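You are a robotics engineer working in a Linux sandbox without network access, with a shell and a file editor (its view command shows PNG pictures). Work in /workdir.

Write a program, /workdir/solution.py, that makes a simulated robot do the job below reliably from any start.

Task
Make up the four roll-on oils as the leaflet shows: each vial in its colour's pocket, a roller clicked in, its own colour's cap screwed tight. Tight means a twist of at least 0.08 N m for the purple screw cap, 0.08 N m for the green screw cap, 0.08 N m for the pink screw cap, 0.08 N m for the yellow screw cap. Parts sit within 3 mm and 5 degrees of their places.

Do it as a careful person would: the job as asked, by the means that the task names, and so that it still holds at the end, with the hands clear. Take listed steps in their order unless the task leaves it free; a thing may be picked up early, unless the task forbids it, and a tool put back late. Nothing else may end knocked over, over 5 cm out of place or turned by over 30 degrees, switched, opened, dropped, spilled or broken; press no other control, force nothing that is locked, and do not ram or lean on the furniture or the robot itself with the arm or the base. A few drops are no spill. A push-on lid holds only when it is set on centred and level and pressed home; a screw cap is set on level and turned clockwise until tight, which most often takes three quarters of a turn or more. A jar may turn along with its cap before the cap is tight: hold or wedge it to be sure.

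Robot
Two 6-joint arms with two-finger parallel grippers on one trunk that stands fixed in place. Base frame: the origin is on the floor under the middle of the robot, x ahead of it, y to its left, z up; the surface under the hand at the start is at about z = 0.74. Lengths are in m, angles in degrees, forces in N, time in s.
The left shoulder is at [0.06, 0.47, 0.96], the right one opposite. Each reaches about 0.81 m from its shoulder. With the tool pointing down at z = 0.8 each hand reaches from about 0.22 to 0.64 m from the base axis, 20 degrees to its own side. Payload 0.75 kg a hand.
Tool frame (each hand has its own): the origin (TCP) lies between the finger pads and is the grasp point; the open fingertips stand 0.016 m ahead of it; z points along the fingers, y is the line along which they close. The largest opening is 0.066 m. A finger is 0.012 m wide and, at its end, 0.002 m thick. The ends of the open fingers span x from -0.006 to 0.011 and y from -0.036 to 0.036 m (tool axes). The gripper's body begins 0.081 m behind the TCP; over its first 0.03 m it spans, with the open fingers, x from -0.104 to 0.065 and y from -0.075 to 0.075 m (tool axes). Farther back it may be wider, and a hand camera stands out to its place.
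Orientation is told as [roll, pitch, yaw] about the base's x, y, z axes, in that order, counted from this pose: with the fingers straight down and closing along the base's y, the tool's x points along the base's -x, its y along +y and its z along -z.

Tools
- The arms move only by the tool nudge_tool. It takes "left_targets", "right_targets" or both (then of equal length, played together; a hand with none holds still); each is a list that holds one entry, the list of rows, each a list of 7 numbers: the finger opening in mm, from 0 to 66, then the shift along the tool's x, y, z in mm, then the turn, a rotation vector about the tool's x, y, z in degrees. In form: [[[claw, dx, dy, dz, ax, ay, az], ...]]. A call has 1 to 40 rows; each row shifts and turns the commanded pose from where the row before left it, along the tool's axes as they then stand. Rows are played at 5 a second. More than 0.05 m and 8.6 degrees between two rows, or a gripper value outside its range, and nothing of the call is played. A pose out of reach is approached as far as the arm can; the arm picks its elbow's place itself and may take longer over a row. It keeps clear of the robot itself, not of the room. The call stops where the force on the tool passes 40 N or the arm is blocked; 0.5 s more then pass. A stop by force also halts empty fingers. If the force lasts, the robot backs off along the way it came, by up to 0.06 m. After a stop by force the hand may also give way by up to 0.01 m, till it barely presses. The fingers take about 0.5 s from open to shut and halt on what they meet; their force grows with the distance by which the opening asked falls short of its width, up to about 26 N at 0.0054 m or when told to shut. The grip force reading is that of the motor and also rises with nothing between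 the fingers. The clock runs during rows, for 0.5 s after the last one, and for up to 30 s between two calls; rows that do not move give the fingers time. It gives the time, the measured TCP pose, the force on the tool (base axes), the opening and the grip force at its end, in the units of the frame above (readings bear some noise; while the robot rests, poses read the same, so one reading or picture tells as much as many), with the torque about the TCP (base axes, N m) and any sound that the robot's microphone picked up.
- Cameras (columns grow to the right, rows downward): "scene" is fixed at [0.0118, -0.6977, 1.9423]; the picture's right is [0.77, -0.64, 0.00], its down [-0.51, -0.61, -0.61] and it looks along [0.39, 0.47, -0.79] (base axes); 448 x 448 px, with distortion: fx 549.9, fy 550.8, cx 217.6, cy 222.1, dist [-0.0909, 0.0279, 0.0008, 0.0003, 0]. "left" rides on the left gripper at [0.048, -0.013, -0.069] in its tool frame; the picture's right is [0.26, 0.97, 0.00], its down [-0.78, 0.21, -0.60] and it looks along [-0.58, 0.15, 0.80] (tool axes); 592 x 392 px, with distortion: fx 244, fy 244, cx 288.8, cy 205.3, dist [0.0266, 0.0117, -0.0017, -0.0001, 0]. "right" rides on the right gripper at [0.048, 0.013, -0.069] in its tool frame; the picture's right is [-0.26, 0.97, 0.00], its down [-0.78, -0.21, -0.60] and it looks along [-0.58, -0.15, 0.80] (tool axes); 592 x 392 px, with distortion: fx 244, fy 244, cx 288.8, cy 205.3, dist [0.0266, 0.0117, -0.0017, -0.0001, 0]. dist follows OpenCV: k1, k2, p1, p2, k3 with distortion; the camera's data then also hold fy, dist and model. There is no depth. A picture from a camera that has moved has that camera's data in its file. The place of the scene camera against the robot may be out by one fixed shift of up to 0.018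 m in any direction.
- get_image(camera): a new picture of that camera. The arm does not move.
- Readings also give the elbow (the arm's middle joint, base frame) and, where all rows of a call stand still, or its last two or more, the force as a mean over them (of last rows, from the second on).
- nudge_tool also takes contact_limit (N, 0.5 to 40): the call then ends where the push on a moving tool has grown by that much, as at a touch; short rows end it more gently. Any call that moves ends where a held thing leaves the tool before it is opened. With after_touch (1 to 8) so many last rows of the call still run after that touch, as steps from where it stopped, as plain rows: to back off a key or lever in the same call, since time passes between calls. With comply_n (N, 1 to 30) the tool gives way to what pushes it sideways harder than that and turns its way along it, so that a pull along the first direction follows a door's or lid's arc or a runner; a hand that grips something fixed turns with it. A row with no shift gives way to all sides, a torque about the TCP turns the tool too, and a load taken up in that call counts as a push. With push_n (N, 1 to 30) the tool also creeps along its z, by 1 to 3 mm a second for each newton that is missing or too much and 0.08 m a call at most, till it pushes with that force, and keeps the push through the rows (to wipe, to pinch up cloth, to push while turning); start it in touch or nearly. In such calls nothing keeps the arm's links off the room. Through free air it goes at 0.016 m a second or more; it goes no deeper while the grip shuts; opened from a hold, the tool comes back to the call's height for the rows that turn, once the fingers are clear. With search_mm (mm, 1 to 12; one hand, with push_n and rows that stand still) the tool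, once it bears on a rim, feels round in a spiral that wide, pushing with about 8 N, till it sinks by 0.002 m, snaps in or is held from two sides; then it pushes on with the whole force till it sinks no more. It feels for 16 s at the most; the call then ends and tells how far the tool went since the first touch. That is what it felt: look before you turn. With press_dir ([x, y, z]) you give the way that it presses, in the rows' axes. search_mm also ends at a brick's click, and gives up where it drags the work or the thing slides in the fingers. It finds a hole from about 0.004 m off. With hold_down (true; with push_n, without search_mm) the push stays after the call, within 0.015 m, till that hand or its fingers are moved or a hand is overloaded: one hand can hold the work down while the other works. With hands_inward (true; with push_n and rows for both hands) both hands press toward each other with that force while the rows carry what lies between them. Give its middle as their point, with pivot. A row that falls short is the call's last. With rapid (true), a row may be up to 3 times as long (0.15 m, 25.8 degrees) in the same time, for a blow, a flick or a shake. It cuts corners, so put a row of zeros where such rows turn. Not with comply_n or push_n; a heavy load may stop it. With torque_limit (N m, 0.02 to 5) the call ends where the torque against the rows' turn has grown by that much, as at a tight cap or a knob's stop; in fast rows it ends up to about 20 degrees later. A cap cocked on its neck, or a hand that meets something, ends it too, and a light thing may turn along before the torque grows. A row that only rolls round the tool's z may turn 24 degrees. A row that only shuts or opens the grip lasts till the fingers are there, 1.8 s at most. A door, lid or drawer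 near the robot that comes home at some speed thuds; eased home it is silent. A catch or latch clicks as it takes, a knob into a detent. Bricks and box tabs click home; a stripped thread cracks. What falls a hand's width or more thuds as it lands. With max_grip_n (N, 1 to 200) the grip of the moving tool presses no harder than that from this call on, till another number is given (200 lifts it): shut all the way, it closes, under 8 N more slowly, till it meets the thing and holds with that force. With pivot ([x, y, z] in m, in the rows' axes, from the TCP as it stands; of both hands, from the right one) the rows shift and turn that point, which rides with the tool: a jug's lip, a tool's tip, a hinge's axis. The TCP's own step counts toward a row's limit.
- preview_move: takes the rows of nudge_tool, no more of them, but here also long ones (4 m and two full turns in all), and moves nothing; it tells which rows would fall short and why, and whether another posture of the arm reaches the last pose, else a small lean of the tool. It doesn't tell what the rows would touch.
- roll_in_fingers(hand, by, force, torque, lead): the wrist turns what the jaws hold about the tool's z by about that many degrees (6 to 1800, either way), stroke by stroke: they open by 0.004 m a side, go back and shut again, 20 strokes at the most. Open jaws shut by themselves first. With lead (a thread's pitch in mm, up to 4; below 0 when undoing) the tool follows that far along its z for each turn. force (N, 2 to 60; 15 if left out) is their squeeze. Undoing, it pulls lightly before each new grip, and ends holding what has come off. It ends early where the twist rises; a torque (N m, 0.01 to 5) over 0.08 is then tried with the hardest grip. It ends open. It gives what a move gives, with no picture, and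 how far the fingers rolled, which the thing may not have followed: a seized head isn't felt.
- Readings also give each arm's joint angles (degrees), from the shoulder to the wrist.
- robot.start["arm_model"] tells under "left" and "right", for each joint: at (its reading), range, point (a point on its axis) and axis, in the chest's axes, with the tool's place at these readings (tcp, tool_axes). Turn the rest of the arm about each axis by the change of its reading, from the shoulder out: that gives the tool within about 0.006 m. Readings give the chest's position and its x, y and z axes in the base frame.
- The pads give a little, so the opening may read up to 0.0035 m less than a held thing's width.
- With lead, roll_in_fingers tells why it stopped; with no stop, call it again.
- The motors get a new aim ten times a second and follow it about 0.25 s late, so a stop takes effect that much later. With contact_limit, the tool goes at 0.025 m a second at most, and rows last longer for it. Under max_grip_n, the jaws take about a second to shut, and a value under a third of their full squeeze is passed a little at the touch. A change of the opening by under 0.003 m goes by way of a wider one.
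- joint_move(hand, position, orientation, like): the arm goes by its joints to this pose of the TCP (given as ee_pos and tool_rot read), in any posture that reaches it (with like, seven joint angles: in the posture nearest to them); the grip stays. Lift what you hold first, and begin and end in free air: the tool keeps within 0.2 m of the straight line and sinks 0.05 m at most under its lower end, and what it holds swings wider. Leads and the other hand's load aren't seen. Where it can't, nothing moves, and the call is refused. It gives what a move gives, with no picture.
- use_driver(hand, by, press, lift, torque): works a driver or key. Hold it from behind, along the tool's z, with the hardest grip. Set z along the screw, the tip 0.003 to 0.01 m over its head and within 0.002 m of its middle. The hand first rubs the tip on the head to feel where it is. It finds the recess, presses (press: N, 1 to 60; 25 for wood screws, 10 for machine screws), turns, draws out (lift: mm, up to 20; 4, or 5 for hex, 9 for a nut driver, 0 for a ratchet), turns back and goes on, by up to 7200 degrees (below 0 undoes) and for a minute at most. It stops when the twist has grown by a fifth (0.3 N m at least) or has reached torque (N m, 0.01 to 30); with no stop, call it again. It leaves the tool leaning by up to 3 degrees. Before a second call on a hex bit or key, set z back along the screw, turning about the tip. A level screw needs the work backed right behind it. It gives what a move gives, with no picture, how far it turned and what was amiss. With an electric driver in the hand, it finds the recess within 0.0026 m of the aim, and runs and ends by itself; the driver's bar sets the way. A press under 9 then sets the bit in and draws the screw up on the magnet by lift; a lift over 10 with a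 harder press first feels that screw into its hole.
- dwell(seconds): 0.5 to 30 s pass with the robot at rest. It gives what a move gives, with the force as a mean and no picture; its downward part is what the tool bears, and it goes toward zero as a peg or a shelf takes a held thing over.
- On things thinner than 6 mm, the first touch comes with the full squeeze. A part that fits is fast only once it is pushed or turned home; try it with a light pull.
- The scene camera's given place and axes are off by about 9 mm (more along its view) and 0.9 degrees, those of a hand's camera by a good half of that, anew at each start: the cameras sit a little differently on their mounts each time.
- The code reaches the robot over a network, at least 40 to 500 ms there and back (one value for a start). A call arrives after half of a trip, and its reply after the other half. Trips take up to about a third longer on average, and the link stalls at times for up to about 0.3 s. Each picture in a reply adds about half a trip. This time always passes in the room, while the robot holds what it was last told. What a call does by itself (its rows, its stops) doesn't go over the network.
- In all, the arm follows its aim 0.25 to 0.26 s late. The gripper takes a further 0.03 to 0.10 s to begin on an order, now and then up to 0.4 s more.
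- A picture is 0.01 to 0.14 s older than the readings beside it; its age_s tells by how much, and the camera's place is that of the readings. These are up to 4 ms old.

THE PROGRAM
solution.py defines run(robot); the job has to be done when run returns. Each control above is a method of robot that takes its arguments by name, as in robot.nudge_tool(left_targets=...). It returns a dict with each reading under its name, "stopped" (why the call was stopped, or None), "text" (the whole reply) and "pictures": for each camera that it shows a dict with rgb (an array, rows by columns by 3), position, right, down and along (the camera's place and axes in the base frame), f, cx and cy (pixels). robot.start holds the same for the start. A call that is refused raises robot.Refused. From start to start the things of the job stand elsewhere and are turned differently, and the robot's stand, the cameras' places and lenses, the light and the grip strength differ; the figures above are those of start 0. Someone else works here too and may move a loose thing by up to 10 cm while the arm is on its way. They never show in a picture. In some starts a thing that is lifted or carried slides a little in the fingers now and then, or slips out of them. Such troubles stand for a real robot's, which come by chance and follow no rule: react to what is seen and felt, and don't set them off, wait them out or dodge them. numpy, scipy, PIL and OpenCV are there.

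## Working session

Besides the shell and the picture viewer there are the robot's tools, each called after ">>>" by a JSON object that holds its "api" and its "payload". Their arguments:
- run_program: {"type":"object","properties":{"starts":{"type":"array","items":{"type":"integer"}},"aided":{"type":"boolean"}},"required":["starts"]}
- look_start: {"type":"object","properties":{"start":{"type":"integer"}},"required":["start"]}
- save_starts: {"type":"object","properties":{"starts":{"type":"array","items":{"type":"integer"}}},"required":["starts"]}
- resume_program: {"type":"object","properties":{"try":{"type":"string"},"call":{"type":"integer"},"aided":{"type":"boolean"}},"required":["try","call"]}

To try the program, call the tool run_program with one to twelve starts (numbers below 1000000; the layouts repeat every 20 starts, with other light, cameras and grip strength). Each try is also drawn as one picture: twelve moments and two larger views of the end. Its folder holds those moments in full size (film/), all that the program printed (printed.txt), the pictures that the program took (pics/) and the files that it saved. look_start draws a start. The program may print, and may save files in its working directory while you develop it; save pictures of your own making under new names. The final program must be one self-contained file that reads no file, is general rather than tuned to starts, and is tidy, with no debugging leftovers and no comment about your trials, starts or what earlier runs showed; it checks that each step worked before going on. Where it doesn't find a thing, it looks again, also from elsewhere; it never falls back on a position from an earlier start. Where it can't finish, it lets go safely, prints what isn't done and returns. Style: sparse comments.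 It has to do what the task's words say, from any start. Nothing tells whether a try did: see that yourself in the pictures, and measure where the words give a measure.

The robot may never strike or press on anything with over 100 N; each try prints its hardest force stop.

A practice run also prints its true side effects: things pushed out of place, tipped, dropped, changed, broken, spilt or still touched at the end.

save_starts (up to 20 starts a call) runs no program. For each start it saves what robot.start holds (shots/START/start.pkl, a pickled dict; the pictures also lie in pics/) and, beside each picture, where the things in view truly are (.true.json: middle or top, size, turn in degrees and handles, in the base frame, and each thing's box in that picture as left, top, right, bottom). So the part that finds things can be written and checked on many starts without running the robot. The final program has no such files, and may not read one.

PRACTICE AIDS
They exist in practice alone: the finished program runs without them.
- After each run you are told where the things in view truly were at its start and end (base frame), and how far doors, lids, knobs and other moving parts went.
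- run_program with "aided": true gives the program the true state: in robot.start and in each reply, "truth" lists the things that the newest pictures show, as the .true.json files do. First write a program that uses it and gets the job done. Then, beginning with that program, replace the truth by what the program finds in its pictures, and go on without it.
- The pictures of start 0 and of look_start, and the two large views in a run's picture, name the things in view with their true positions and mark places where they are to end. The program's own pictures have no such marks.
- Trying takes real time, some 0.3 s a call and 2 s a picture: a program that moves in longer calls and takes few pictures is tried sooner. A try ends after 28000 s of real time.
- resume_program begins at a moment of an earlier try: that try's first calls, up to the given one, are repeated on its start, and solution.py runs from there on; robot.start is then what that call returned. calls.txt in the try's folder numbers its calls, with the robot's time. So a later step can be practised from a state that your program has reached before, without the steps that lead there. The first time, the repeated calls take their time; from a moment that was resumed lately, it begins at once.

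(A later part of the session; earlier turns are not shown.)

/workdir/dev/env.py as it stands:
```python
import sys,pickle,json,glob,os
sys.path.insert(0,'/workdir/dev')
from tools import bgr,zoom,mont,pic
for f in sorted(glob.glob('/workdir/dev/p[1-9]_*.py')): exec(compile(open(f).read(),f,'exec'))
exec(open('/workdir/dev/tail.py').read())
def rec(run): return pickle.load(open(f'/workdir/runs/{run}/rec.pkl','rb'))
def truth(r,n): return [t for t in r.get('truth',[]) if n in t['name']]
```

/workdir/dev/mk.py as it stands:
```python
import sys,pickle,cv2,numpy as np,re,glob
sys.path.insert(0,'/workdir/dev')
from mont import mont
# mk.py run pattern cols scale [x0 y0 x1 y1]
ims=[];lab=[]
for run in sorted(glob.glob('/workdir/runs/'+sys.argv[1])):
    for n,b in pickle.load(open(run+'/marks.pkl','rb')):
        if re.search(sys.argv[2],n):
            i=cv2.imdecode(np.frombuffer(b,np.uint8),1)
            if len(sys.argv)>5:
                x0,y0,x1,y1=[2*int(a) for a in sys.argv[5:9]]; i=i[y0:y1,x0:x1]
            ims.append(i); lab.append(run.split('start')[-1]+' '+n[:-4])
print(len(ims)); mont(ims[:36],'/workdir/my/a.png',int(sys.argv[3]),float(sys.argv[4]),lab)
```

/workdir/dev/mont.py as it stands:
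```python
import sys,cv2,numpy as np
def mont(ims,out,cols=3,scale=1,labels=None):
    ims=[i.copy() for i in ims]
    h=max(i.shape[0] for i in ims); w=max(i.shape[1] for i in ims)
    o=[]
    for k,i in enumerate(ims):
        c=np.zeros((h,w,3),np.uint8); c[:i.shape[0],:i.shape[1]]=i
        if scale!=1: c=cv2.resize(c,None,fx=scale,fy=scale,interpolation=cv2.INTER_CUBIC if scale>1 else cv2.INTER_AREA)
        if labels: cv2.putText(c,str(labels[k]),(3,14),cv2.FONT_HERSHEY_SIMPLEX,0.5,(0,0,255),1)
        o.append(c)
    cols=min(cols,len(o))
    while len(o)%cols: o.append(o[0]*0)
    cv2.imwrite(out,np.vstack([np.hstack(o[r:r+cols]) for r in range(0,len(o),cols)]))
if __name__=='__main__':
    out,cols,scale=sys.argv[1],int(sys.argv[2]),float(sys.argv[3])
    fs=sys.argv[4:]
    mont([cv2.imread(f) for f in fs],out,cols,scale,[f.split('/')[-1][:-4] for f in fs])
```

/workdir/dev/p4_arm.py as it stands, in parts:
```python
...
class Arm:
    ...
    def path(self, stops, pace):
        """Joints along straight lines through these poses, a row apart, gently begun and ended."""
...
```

>>> {"api": "run_program", "payload": {"starts": [41,42,46,47,49], "aided": true}}

```text
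start 41: the program ran to its end; ended at 379 s after 185 calls; force stops 0; side effects: none; picture: runs/030_start41/film.png
truly, at the start (base frame, m): slate filling block middle [0.589, -0.055, 0.754], turned -64.0 degrees; lavender oil vial middle [0.628, 0.213, 0.784], turned -89.0 degrees; mint oil vial middle [0.547, 0.302, 0.784], turned -89.0 degrees; rose oil vial middle [0.627, 0.303, 0.784], turned -89.0 degrees; lemon oil vial middle [0.548, 0.212, 0.784], turned -89.0 degrees; roller ball middle [0.616, -0.323, 0.764], turned -101.0 degrees; purple screw cap middle [0.519, -0.407, 0.763], turned -101.0 degrees; roller ball middle [0.607, -0.372, 0.764], turned -101.0 degrees; green screw cap middle [0.538, -0.305, 0.763], turned -101.0 degrees; roller ball middle [0.598, -0.421, 0.764], turned -101.0 degrees; pink screw cap middle [0.509, -0.458, 0.763], turned -101.0 degrees; roller ball middle [0.588, -0.471, 0.764], turned -101.0 degrees; yellow screw cap middle [0.529, -0.356, 0.763], turned -101.0 degrees
truly, at the end (base frame, m): slate filling block middle [0.329, -0.073, 0.754], turned -151.0 degrees; lavender oil vial middle [0.628, 0.213, 0.784], turned -89.0 degrees; mint oil vial middle [0.579, 0.302, 0.76], turned -88.0 degrees; rose oil vial middle [0.627, 0.303, 0.784], turned -89.0 degrees; lemon oil vial middle [0.262, -0.119, 0.788], turned -151.0 degrees; roller ball middle [0.616, -0.323, 0.764], turned -101.0 degrees; purple screw cap middle [0.519, -0.407, 0.763], turned -101.0 degrees; roller ball middle [0.607, -0.372, 0.764], turned -101.0 degrees; green screw cap middle [0.538, -0.305, 0.763], turned -101.0 degrees; roller ball middle [0.598, -0.421, 0.764], turned -101.0 degrees; pink screw cap middle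 [0.509, -0.458, 0.763], turned -101.0 degrees; roller ball middle [0.588, -0.471, 0.764], turned -101.0 degrees; yellow screw cap middle [0.529, -0.356, 0.763], turned -101.0 degrees; roller board middle [0.553, -0.387, 0.751], turned -101.0 degrees; oil bottle board middle [0.577, 0.257, 0.744], turned -89.0 degrees
the green vial has not gone into its pocket
the green vial is not to be seen
the green vial is not to be seen
the green vial is not to be seen
the green vial is not to be seen
  ~~~~~~~~~^^^^^^^^^^^^^^^^^^^^^^^^^^^^^^^^^^^^^^^^^^^^
  File "solution.py", line 929, in seek
    raise Trouble(f"the {name} is not to be seen")
<run_path>.Trouble: the green vial is not to be seen

start 42: the program ran to its end; ended at 1175 s after 679 calls; force stops 0; side effects: none; picture: runs/030_start42/film.png
truly, at the start (base frame, m): slate filling block middle [0.548, -0.01, 0.754], turned -68.0 degrees; lavender oil vial middle [0.615, 0.218, 0.784], turned -85.0 degrees; mint oil vial middle [0.528, 0.301, 0.784], turned -85.0 degrees; rose oil vial middle [0.608, 0.308, 0.784], turned -85.0 degrees; lemon oil vial middle [0.535, 0.212, 0.784], turned -85.0 degrees; roller ball middle [0.629, -0.316, 0.764], turned -101.0 degrees; purple screw cap middle [0.531, -0.399, 0.763], turned -101.0 degrees; roller ball middle [0.62, -0.365, 0.764], turned -101.0 degrees; green screw cap middle [0.551, -0.297, 0.763], turned -101.0 degrees; roller ball middle [0.61, -0.414, 0.764], turned -101.0 degrees; pink screw cap middle [0.521, -0.45, 0.763], turned -101.0 degrees; roller ball middle [0.6, -0.463, 0.764], turned -101.0 degrees; yellow screw cap middle [0.541, -0.348, 0.763], turned -101.0 degrees; roller board middle [0.566, -0.38, 0.751], turned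 -101.0 degrees; oil bottle board middle [0.562, 0.259, 0.744], turned -85.0 degrees
truly, at the end (base frame, m): slate filling block middle [0.333, -0.078, 0.754], turned -143.0 degrees; lavender oil vial middle [0.402, -0.035, 0.788], turned -143.0 degrees; mint oil vial middle [0.359, -0.068, 0.788], turned -143.0 degrees; rose oil vial middle [0.316, -0.1, 0.788], turned -144.0 degrees; lemon oil vial middle [0.273, -0.133, 0.788], turned -144.0 degrees; roller ball middle [0.402, -0.035, 0.827], turned -67.0 degrees; purple screw cap middle [0.402, -0.035, 0.828], turned -52.0 degrees; roller ball middle [0.359, -0.068, 0.827], turned -61.0 degrees; green screw cap middle [0.359, -0.068, 0.828], turned -67.0 degrees; roller ball middle [0.316, -0.1, 0.827], turned -48.0 degrees; pink screw cap middle [0.316, -0.1, 0.828], turned -50.0 degrees; roller ball middle [0.273, -0.133, 0.827], turned -44.0 degrees; yellow screw cap middle [0.273, -0.133, 0.828], turned -58.0 degrees; roller board middle [0.566, -0.38, 0.751], turned -101.0 degrees; oil bottle board middle [0.562, 0.259, 0.744], turned -85.0 degrees
the fingers have not closed on the part

start 46: the program ran to its end; ended at 1436 s after 735 calls; force stops 0; side effects: none; picture: runs/030_start46/film.png
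truly, at the start (base frame, m): slate filling block middle [0.601, -0.034, 0.754], turned -95.0 degrees; lavender oil vial middle [0.617, 0.193, 0.784], turned -90.0 degrees; mint oil vial middle [0.537, 0.283, 0.784], turned -90.0 degrees; rose oil vial middle [0.617, 0.283, 0.784], turned -90.0 degrees; lemon oil vial middle [0.537, 0.193, 0.784], turned -90.0 degrees; roller ball middle [0.633, -0.322, 0.764], turned -98.0 degrees; purple screw cap middle [0.539, -0.411, 0.763], turned -98.0 degrees; roller ball middle [0.626, -0.372, 0.764], turned -98.0 degrees; green screw cap middle [0.554, -0.308, 0.763], turned -98.0 degrees; roller ball middle [0.619, -0.422, 0.764], turned -98.0 degrees; pink screw cap middle [0.532, -0.463, 0.763], turned -98.0 degrees; roller ball middle [0.612, -0.471, 0.764], turned -98.0 degrees; yellow screw cap middle [0.547, -0.36, 0.763], turned -98.0 degrees; roller board middle [0.573, -0.39, 0.751], turned -98.0 degrees
truly, at the end (base frame, m): slate filling block middle [0.331, -0.057, 0.754], turned -162.0 degrees; lavender oil vial middle [0.41, -0.039, 0.788], turned -163.0 degrees; mint oil vial middle [0.359, -0.056, 0.788], turned -163.0 degrees; rose oil vial middle [0.307, -0.073, 0.788], turned -162.0 degrees; lemon oil vial middle [0.256, -0.09, 0.788], turned -162.0 degrees; purple screw cap middle [0.41, -0.039, 0.828], turned -52.0 degrees; green screw cap middle [0.359, -0.056, 0.828], turned -63.0 degrees; roller ball middle [0.307, -0.073, 0.827], turned -45.0 degrees; pink screw cap middle [0.307, -0.073, 0.828], turned -42.0 degrees; roller ball middle [0.256, -0.09, 0.827], turned -36.0 degrees; yellow screw cap middle [0.53, -0.415, 0.763], turned -100.0 degrees; roller board middle [0.573, -0.389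, 0.751], turned -98.0 degrees; oil bottle board middle [0.567, 0.238, 0.744], turned -90.0 degrees
the block is not to be seen
the block is not to be seen
the block is not to be seen
the block is not to be seen
the block is not to be seen
, shape, held)
    ~~~~~~~~~~~~~~~~~^^^^^^^^^^^^^^^^^^
  File "solution.py", line 992, in regain_block
    raise Trouble("the block is not to be seen")
<run_path>.Trouble: the block is not to be seen

start 47: the program ran to its end; ended at 1133 s after 677 calls; force stops 0; side effects: none; picture: runs/030_start47/film.png
truly, at the start (base frame, m): slate filling block middle [0.598, -0.066, 0.754], turned -88.0 degrees; lavender oil vial middle [0.63, 0.215, 0.784], turned -81.0 degrees; mint oil vial middle [0.537, 0.292, 0.784], turned -81.0 degrees; rose oil vial middle [0.616, 0.304, 0.784], turned -81.0 degrees; lemon oil vial middle [0.551, 0.203, 0.784], turned -81.0 degrees; roller ball middle [0.617, -0.33, 0.764], turned -104.0 degrees; purple screw cap middle [0.514, -0.408, 0.763], turned -104.0 degrees; roller ball middle [0.604, -0.378, 0.764], turned -104.0 degrees; green screw cap middle [0.54, -0.307, 0.763], turned -104.0 degrees; roller ball middle [0.592, -0.426, 0.764], turned -104.0 degrees; pink screw cap middle [0.501, -0.458, 0.763], turned -104.0 degrees; roller ball middle [0.58, -0.475, 0.764], turned -104.0 degrees; yellow screw cap middle [0.527, -0.357, 0.763], turned -104.0 degrees; roller board middle [0.55, -0.39, 0.751], turned -104.0 degrees
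truly, at the end (base frame, m): slate filling block middle [0.335, -0.078, 0.754], turned -151.0 degrees; lavender oil vial middle [0.41, -0.046, 0.788], turned -152.0 degrees; mint oil vial middle [0.362, -0.072, 0.788], turned -153.0 degrees; rose oil vial middle [0.315, -0.098, 0.788], turned -152.0 degrees; lemon oil vial middle [0.268, -0.125, 0.788], turned -152.0 degrees; roller ball middle [0.41, -0.046, 0.827], turned -69.0 degrees; purple screw cap middle [0.41, -0.046, 0.828], turned -63.0 degrees; roller ball middle [0.362, -0.072, 0.827], turned -63.0 degrees; green screw cap middle [0.362, -0.072, 0.828], turned -69.0 degrees; roller ball middle [0.315, -0.098, 0.827], turned -55.0 degrees; pink screw cap middle [0.315, -0.098, 0.828], turned -53.0 degrees; roller ball middle [0.268, -0.125, 0.827], turned -45.0 degrees; yellow screw cap middle [0.268, -0.125, 0.828], turned -60.0 degrees; roller board middle [0.552, -0.389, 0.751], turned -104.0 degrees; oil bottle board middle [0.573, 0.252, 0.744], turned -81.0 degrees

start 49: the program ran to its end; ended at 990 s after 586 calls; force stops 0; side effects: none; picture: runs/030_start49/film.png
truly, at the start (base frame, m): slate filling block middle [0.553, -0.09, 0.754], turned -80.0 degrees; lavender oil vial middle [0.615, 0.205, 0.784], turned -90.0 degrees; mint oil vial middle [0.535, 0.295, 0.784], turned -90.0 degrees; rose oil vial middle [0.615, 0.295, 0.784], turned -90.0 degrees; lemon oil vial middle [0.535, 0.205, 0.784], turned -90.0 degrees; roller ball middle [0.605, -0.328, 0.764], turned -94.0 degrees; purple screw cap middle [0.518, -0.423, 0.763], turned -94.0 degrees; roller ball middle [0.601, -0.378, 0.764], turned -94.0 degrees; green screw cap middle [0.525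, -0.319, 0.763], turned -94.0 degrees; roller ball middle [0.598, -0.427, 0.764], turned -94.0 degrees; pink screw cap middle [0.514, -0.475, 0.763], turned -94.0 degrees; roller ball middle [0.594, -0.477, 0.764], turned -94.0 degrees; yellow screw cap middle [0.522, -0.371, 0.763], turned -94.0 degrees; roller board middle [0.55, -0.399, 0.751], turned -94.0 degrees
truly, at the end (base frame, m): slate filling block middle [0.33, -0.07, 0.754], turned -157.0 degrees; lavender oil vial middle [0.407, -0.046, 0.788], turned -157.0 degrees; mint oil vial middle [0.358, -0.067, 0.788], turned -158.0 degrees; rose oil vial middle [0.308, -0.089, 0.788], turned -157.0 degrees; lemon oil vial middle [0.258, -0.11, 0.788], turned -157.0 degrees; purple screw cap middle [0.407, -0.046, 0.828], turned -45.0 degrees; roller ball middle [0.358, -0.067, 0.827], turned -51.0 degrees; green screw cap middle [0.358, -0.067, 0.828], turned -59.0 degrees; roller ball middle [0.308, -0.089, 0.827], turned -42.0 degrees; pink screw cap middle [0.515, -0.475, 0.763], turned -94.0 degrees; roller ball middle [0.258, -0.11, 0.827], turned -33.0 degrees; yellow screw cap middle [0.523, -0.371, 0.763], turned -94.0 degrees; oil bottle board middle [0.565, 0.25, 0.744], turned -90.0 degrees; roller board middle [0.551, -0.399, 0.751], turned -94.0 degrees
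the pink cap is not to be seen
the pink cap is not to be seen
the pink cap is not to be seen
the pink cap is not to be seen
the pink cap is not to be seen
      ~~~~~~~~~^^^^^^^^^^^^^^^^^^^^^^^^^^^^^^^^^^^^^^^^^^
  File "solution.py", line 929, in seek
    raise Trouble(f"the {name} is not to be seen")
<run_path>.Trouble: the pink cap is not to be seen
```

```bash
awk 'NR%6==0' /tmp/mem.log | tail -14
```

```text
21:10:19 Mem: 3991 260 3834 13 42 3731 0.00 0.14 0.23 1/118 5306
21:13:19 Mem: 3991 260 3834 13 42 3731 0.00 0.07 0.18 2/118 5342
21:16:19 Mem: 3991 649 3218 13 345 3342 0.58 0.24 0.22 2/145 5426
21:19:20 Mem: 3991 648 3083 13 483 3342 0.43 0.30 0.24 2/145 5462
21:22:20 Mem: 3991 590 3053 13 573 3401 0.13 0.23 0.23 1/140 5508
21:25:20 Mem: 3991 581 3036 13 599 3409 0.32 0.24 0.23 1/139 5545
21:28:20 Mem: 3991 589 3110 13 518 3402 0.22 0.22 0.21 2/139 5581
21:31:20 Mem: 3991 593 3122 13 502 3398 0.06 0.17 0.19 2/139 5618
21:34:20 Mem: 3991 607 3122 13 489 3384 0.01 0.10 0.16 1/139 5654
21:37:21 Mem: 3991 544 3178 13 495 3447 0.01 0.07 0.13 1/134 5700
21:40:21 Mem: 3991 537 3211 13 469 3453 0.10 0.07 0.11 2/135 5737
21:43:21 Mem: 3991 425 3401 13 392 3566 0.03 0.06 0.09 1/124 5791
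21:46:21 Mem: 3991 409 3488 13 320 3582 0.05 0.06 0.09 2/125 5829
21:49:21 Mem: 3991 346 3638 13 234 3645 0.05 0.06 0.08 1/120 5865
```

```bash
cd /workdir; pkill -f 'sleep 30' ; cd dev && python3 jumps.py '030*' | cut -c1-200 | head -70; cd ..; grep -h -e TROUBLE -e MOVED -e STOPPED -e cpu runs/030*/notes.txt | cut -c1-200
```

```text
== 030_start41 185
  84 nudge_tool mint oil vial [547 302 784] -> [550 302 788] yaw -89.0 -89.0 tilt 2 held hand dist [21, 695] [40, 695]
  86 nudge_tool mint oil vial [551 302 788] -> [340 -35 846] yaw -89.0 -152.0 tilt 2  hand dist [36, 695] [419, 695]
  88 nudge_tool mint oil vial [340 -35 846] -> [357 -66 804] yaw -152.0 -151.0 tilt 3  hand dist [37, 337] [40, 337]
  93 nudge_tool mint oil vial [356 -68 802] -> [355 -67 794] yaw -148.0 -149.0 tilt 3  hand dist [39, 323] [32, 323]
  96 nudge_tool mint oil vial [354 -66 792] -> [357 -68 788] yaw -149.0 -150.0 tilt 3  hand dist [39, 329] [34, 329]
  99 nudge_tool mint oil vial [357 -69 789] -> [543 304 790] yaw -150.0 -88.0 tilt 20  hand dist [38, 328] [412, 328]
  101 nudge_tool mint oil vial [542 303 790] -> [545 302 785] yaw -88.0 -88.0 tilt 20  hand dist [34, 694] [30, 694]
  108 nudge_tool mint oil vial [547 301 785] -> [579 302 760] yaw -88.0 -88.0 tilt 90  hand dist [33, 694] [33, 694]
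== 030_start42 679
  368 nudge_tool green screw cap [ 552 -297  763] -> [ 526 -313  763] yaw -101.0 -101.0 tilt 0  hand dist [688, 41] [688, 11]
  383 nudge_tool yellow screw cap [ 542 -348  763] -> [ 544 -354  763] yaw -101.0 -101.0 tilt 0  hand dist [733, 56] [733, 39]
== 030_start46 735
  562 nudge_tool yellow screw cap [ 547 -359  763] -> [ 530 -414  763] yaw -98.0 -98.0 tilt 0  hand dist [740, 71] [740, 39]
== 030_start47 677
  85 nudge_tool lemon oil vial [ 267 -124  793] -> [ 268 -125  788] yaw -151.0 -151.0 tilt 0 held hand dist [14, 315] [15, 315]
  169 nudge_tool rose oil vial [314 -97 793] -> [315 -98 788] yaw -151.0 -151.0 tilt 0 held hand dist [15, 324] [17, 324]
  342 nudge_tool lavender oil vial [410 -46 793] -> [409 -46 788] yaw -151.0 -151.0 tilt 0  hand dist [408, 51] [408, 51]
  342 nudge_tool roller0 [410 -46 832] -> [409 -46 827] yaw -68.0 -68.0 tilt 0 held hand dist [395, 12] [395, 12]
  342 nudge_tool purple screw cap [410 -46 837] -> [409 -46 832] yaw 17.0 17.0 tilt 0 held hand dist [394, 7] [394, 7]
== 030_start49 586
  96 nudge_tool mint oil vial [358 -67 793] -> [358 -67 788] yaw -158.0 -157.0 tilt 0 held hand dist [9, 331] [9, 331]
  348 nudge_tool lavender oil vial [407 -45 793] -> [407 -46 788] yaw -157.0 -157.0 tilt 0  hand dist [415, 51] [415, 52]
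  348 nudge_tool roller0 [407 -43 832] -> [407 -46 827] yaw -58.0 -58.0 tilt 0 held hand dist [400, 13] [400, 13]
  348 nudge_tool purple screw cap [407 -43 835] -> [407 -46 829] yaw 129.0 129.0 tilt 0 held hand dist [399, 10] [399, 10]
   97 TROUBLE put_vial ('green',) the green vial has not gone into its pocket mint oil[357, -68, 788]/-150/3
  124 TROUBLE put_vial ('green',) the green vial is not to be seen 
  143 TROUBLE put_vial ('green',) the green vial is not to be seen 
  162 TROUBLE put_vial ('green',) the green vial is not to be seen 
  181 TROUBLE put_vial ('green',) the green vial is not to be seen 
  185 cpu 31.47 wall 393.6 pictures 53 MB 101
  371 TROUBLE put_cap ('green',) the fingers have not closed on the part 
  679 cpu 44.44 wall 1540 pictures 130 MB 103
  563 MOVED [-18.92 -52.33   0.     0.     0.    -5.77]
  586 TROUBLE put_cap ('yellow',) the block is not to be seen yellow s[166, -267, 884]/-42/0
  620 TROUBLE put_cap ('yellow',) the block is not to be seen yellow s[165, -266, 886]/-43/0
  655 TROUBLE put_cap ('yellow',) the block is not to be seen yellow s[164, -266, 886]/-43/0
  689 TROUBLE put_cap ('yellow',) the block is not to be seen yellow s[164, -267, 884]/-43/0
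  724 TROUBLE put_cap ('yellow',) the block is not to be seen yellow s[164, -269, 884]/-43/0
  735 cpu 105.9 wall 2022 pictures 166 MB 104
  677 cpu 47.87 wall 1598 pictures 127 MB 103
  506 TROUBLE put_cap ('pink',) the pink cap is not to be seen 
  525 TROUBLE put_cap ('pink',) the pink cap is not to be seen 
  544 TROUBLE put_cap ('pink',) the pink cap is not to be seen 
  563 TROUBLE put_cap ('pink',) the pink cap is not to be seen 
  582 TROUBLE put_cap ('pink',) the pink cap is not to be seen 
  586 cpu 43.57 wall 1293 pictures 136 MB 101
```

```bash
cd /workdir && awk '$1+0>=76 && $1+0<=100 || ($1=="." && $2+0>=76 && $2+0<=100)' runs/030_start41/notes.txt | grep -v -e calibrate | cut -c1-190; python3 dev/mk.py 030_start41 'm00(7[89]|8[0-9]|9[0-9])_.*(held|vial)' 4 0.7 140 0 480 330
```

```text
.  76 move left miss [-0.77 -0.58  0.9   0.09 -0.11 -0.04] [-0.16  0.19 -0.16  0.33 -0.03 -0.36] [-1.  1. -1. -1. -1.  1.] [-0.02 -0.    0.07 -0.02 -0.1   0.03]
   77   vial green 128 134 [538.29 299.24 748.27] 1.443
.  78 move left miss [ 0.95  0.07 -0.19 -0.07  0.14  0.07] [ 0.1  -0.16  0.32 -0.47 -0.19  0.44] [-1.  1. -1. -1. -1.  1.] [-0.07  0.06  0.02  0.08 -0.11 -0.08]
.  79 move left miss [ 0.66 -0.72  0.57 -0.23 -0.28 -0.11] [ 0.01  0.06 -0.07  0.02  0.4  -0.02] [ 1. -1.  1. -1. -1.  1.] [-0.04  0.01  0.11 -0.06 -0.17  0.06]
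.  80 move left miss [-1.54  0.03 -0.13  0.04  0.32  0.33] [-0.1   0.08 -0.06 -0.16 -0.4  -0.22] [ 1.  1. -1.  1.  1. -1.] [-0.04  0.02  0.09 -0.05 -0.05  0.05]
.  81 move left miss [ 0.14 -1.45  0.58 -0.17  0.15 -0.18] [-0.04 -0.01  0.23 -0.76 -0.16  0.77] [-1.  1. -1. -1. -1. -1.] [-0.07  0.05  0.07 -0.1  -0.17 -0.02]
.  82 move left miss [ 0.18  0.93  1.82 -0.03 -0.3   0.3 ] [ 0.03  0.3  -0.24  0.55  0.1  -0.74] [-1. -1.  1. -1. -1.  1.] [-0.08  0.05  0.12 -0.25 -0.2   0.13]
   83 grip 0.0233 21.7 mint oil[547, 302, 784]/-89/0
.  84 move left miss [ 0.69  0.21 -0.15 -0.03 -0.09 -0.14] [ 0.08 -0.06  0.03 -0.05  0.17  0.22] [ 0. -1. -1.  1.  1. -1.] [-0.07  0.11  0.07 -0.14 -0.18 -0.02]
   85   held 44 115 [-0.91  1.07  0.9  -0.32 -0.6  -0.65] 0.0232 mint oil[550, 302, 788]/-89/2
.  86 move left miss [ 0.63  1.21 -2.74  0.19 -0.04  0.06] [ 0.08 -0.14 -0.27  0.16  0.26 -0.05] [ 1.  1.  1. -1. -1.  1.] [-0.04  0.09  0.08 -0.15 -0.13  0.05]
   87   held 53 111 [-0.53 -0.21 -3.55  0.43  1.65  0.47] 0.0232 mint oil[340, -35, 846]/-152/2
   87   block False 163 183 [ 0.77 -0.13  0.73 -0.01  0.11  0.38]
   87 over 0.06 [-16.76  31.34  -0.02   1.67   0.84  -0.99] mint oil[340, -35, 846]/-152/2
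.  88 move left miss [-0.35  1.15 -1.11  0.35 -0.09 -0.26] [-0.01  0.01 -0.16  0.17 -0.12  0.2 ] [ 1.  1. -1. -1. -1.  1.] [-0.02  0.05 -0.   -0.1  -0.05  0.04]
   89   held 54 112 [ 1.14 -0.49 -1.88  0.97  5.86  0.25] 0.0232 mint oil[357, -66, 804]/-151/3
   89   block False 138 141 [-0.26  0.16  0.15 -0.11  0.05 -0.1 ]
   89 over 0.02 [ 1.32 -1.82 -0.04  5.34  3.4  -0.83] mint oil[357, -66, 804]/-151/3
.  90 move left miss [ 1.66 -1.47 11.75 -0.97 -0.55 -0.04] [ 0.09  1.2  -0.18 -0.06  0.1   0.19] [ 1. -1.  1. -1. -1.  1.] [-0.03  0.05 -0.05 -0.05 -0.08  0.09]
   91   held 52 115 [ 4.12 -0.8  -3.33  2.59  9.07  0.02] 0.0233 mint oil[357, -67, 802]/-151/2
   91   block False 120 126 [ 0.22  0.17 -0.51  0.07 -0.06  0.07]
   91 over 0.005 [ 3.37 -3.04 13.12  5.91  5.84 -1.51] mint oil[357, -67, 802]/-151/2
.  92 move left miss [ 2.5  -3.17 12.36 -1.41 -0.3  -0.16] [ 0.26  1.04  0.16 -1.8   0.44  1.83] [ 1.  1.  1. -1. -1.  1.] [-0.01  0.2  -0.07 -0.06 -0.07  0.12]
.  93 move left miss [ 0.52 -1.91  4.21 -0.36 -0.49 -0.35] [-0.04  0.28  0.14  0.39  0.14  0.03] [ 1.  1.  1. -1.  1.  1.] [ 0.01  0.28 -0.06 -0.21 -0.03  0.27]
.  94 move left miss [-0.38 -1.2   2.92 -0.36 -0.27 -0.25] [-0.06  0.27 -0.09  0.35  0.28 -0.17] [-1.  1.  1.  1.  1.  1.] [-0.    0.37 -0.01 -0.09  0.01  0.28]
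.  95 move left miss [-0.54 -1.02  2.65 -0.18 -0.11 -0.4 ] [-0.01  0.26  0.01 -1.08  0.09  1.37] [-1.  1. -1.  1.  1. -1.] [-0.02  0.45 -0.04  0.01  0.09  0.23]
.  96 move left miss [ 4.7  -4.81 19.02 -1.75 -1.03 -0.19] [ 0.26  1.59  0.29 -0.24  0.26  0.67] [ 0.  1. -1. -1. -1.  1.] [-0.02  0.48 -0.04 -0.1   0.1   0.38]
   96 in [ 4.7  -4.81 19.02 -1.75 -1.03 -0.19] [-1.5  5.  12.7] mint oil[357, -68, 788]/-150/3
   97   held 54 120 [11.08 -0.23 -4.92 -0.09 17.27  0.89] 0.0237 mint oil[357, -68, 788]/-150/3
   97 TROUBLE put_vial ('green',) the green vial has not gone into its pocket mint oil[357, -68, 788]/-150/3
. 100 move left miss [-0.26  0.88 -0.87  0.05  0.36  0.15] [ 0.11 -0.13  0.16 -0.42 -0.34  0.37] [-1.  1.  1. -1. -1.  1.] [0. 0. 0. 0. 0. 0.]
5
```

View /workdir/my/a.png

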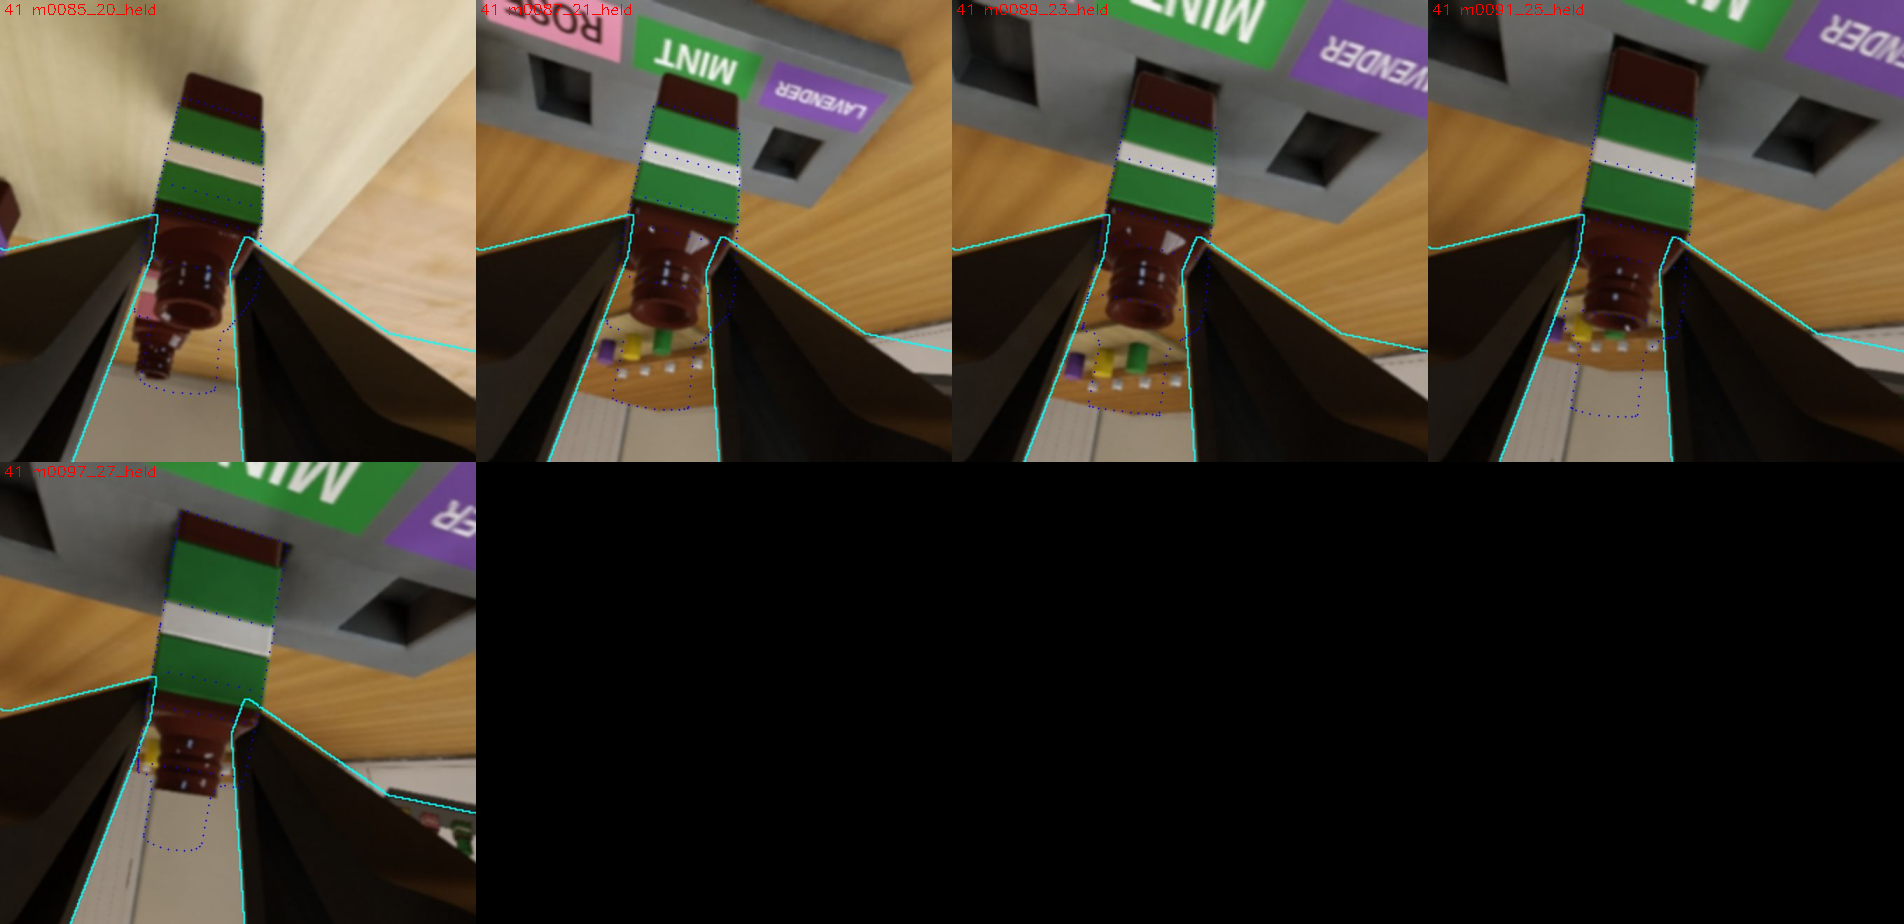

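```bash
cd /workdir && awk '$1+0>=563 && $1+0<=586' runs/030_start46/notes.txt | grep -v -e calibrate -e 'round ' | cut -c1-150 | head -50; awk '$1+0>=488 && $1+0<=496' runs/030_start49/notes.txt | grep -v -e calibrate | cut -c1-150; python3 - <<'E'
import sys; sys.path.insert(0,'dev')
from env import *
ims=[];lab=[]
for run,pat in (('030_start46',(575,586)),('030_start49',(489,494))):
    for n,b in stream(f'runs/{run}/marks.pk'):
        if pat[0]<=int(n[1:5])<=pat[1] and 'held' not in n: ims.append(cv2.imdecode(np.frombuffer(b,np.uint8),1)); lab.append(n)
mont(ims[:9],'my/a.png',3,0.55,lab)
E
```

```text
  563 MOVED [-18.92 -52.33   0.     0.     0.    -5.77]
  574 grip 0.0217 21.7 yellow s[530, -414, 763]/-98/0
  576   held 41 41 [ 0.19  0.13 -0.41 -0.31  0.35  0.36] 0.0217 yellow s[531, -413, 783]/-98/0
  578   held 35 41 [ 0.62  0.25 -0.86 -0.33  0.43  0.56] 0.0217 yellow s[240, -126, 882]/-42/0
  578   block False 34 37 [-1.94  2.6   1.14  0.32  0.03 -0.23]
  578   block True 12 38 [ -0.81 -10.28  -0.11  -0.01   0.11 -10.64]
  578   block True 13 35 [-2.38  0.24  0.77  0.1  -0.54  0.17]
  578   block True 13 24 [19.52  6.54  2.79  0.73  0.04 -0.47]
  578   block True 21 22 [16.55 -1.56  1.2   0.26  0.17 -5.09]
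  578   block True 14 40 [11.41 -2.69  2.56  0.73  0.    2.26]
  580   block False 12 13 [-1.55  4.55 -0.31 -0.09 -0.    0.59]
  580   block True 16 43 [-12.52   4.87  -0.1   -0.13  -0.24  17.68]
  580   block True 10 12 [-1.28  3.92 -0.22 -0.08 -0.04  3.14]
  580   block True 13 47 [-5.03  4.89  4.46  0.85 -0.44 11.27]
  580   block True 28 98 [12.28  5.33 -8.79 -1.97  1.25  2.17]
  580   block True 24 60 [ 2.02 -2.04 -1.51 -0.27  0.12  7.16]
  582   block False 22 24 [-0.59  4.41 -0.71 -0.13  0.07 -0.52]
  584   block False 12 13 [-5.17  2.3   1.25  0.32 -0.04 -0.6 ]
  584   block True 17 31 [-34.34 -19.79   8.72   1.02  -1.6   14.03]
  584   block True 8 19 [ -7.74   5.37   6.82   1.23  -1.41 -13.11]
  584   block True 17 50 [-0.93  0.59 -0.72 -0.17  0.02  0.55]
  584   block True 27 29 [-1.69 -1.7  -1.12 -0.21  0.35 -7.66]
  584   block True 24 78 [  0.56 -19.32   2.02   0.2   -0.32   5.41]
  586   block False 19 20 [-4.01  2.45  2.33  0.43 -0.17 -0.02]
  586   block True 18 26 [ 0.78 -0.19 -1.54 -0.33  0.02 -0.71]
  586   block True 13 30 [ 7.77 -7.03 -0.84 -0.26 -0.08 -1.82]
  586   block True 18 34 [ 5.39  5.87  3.06  0.63  0.06 -3.33]
  586   block True 15 37 [  4.75 -24.6   -1.74  -0.04   0.15 -22.13]
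  586   block True 12 29 [10.6   0.88  1.    0.22  0.08 -0.91]
  586 TROUBLE put_cap ('yellow',) the block is not to be seen yellow s[166, -267, 884]/-42/0
  491   block False 92 93 [ 0.67  0.8  -0.88 -0.   -0.43  0.12]
  491   cap on 81 86 [ 0.21 -0.69 60.74  1.09  0.7 ] mint oil[358, -67, 788]/-158/0 roller b[358, -67, 827]/-51/0 green sc[358, -67, 828]/-59/0
  494    round pink [ 510.   -462.    765.88] 83 86 [  6.07 -11.18  -1.81   0.85  -0.69  -0.04]
  496    round pink [ 506.   -460.    765.88] 46 88 [ 3.79 -7.9  -6.26  1.38  0.38 -0.1 ]
```

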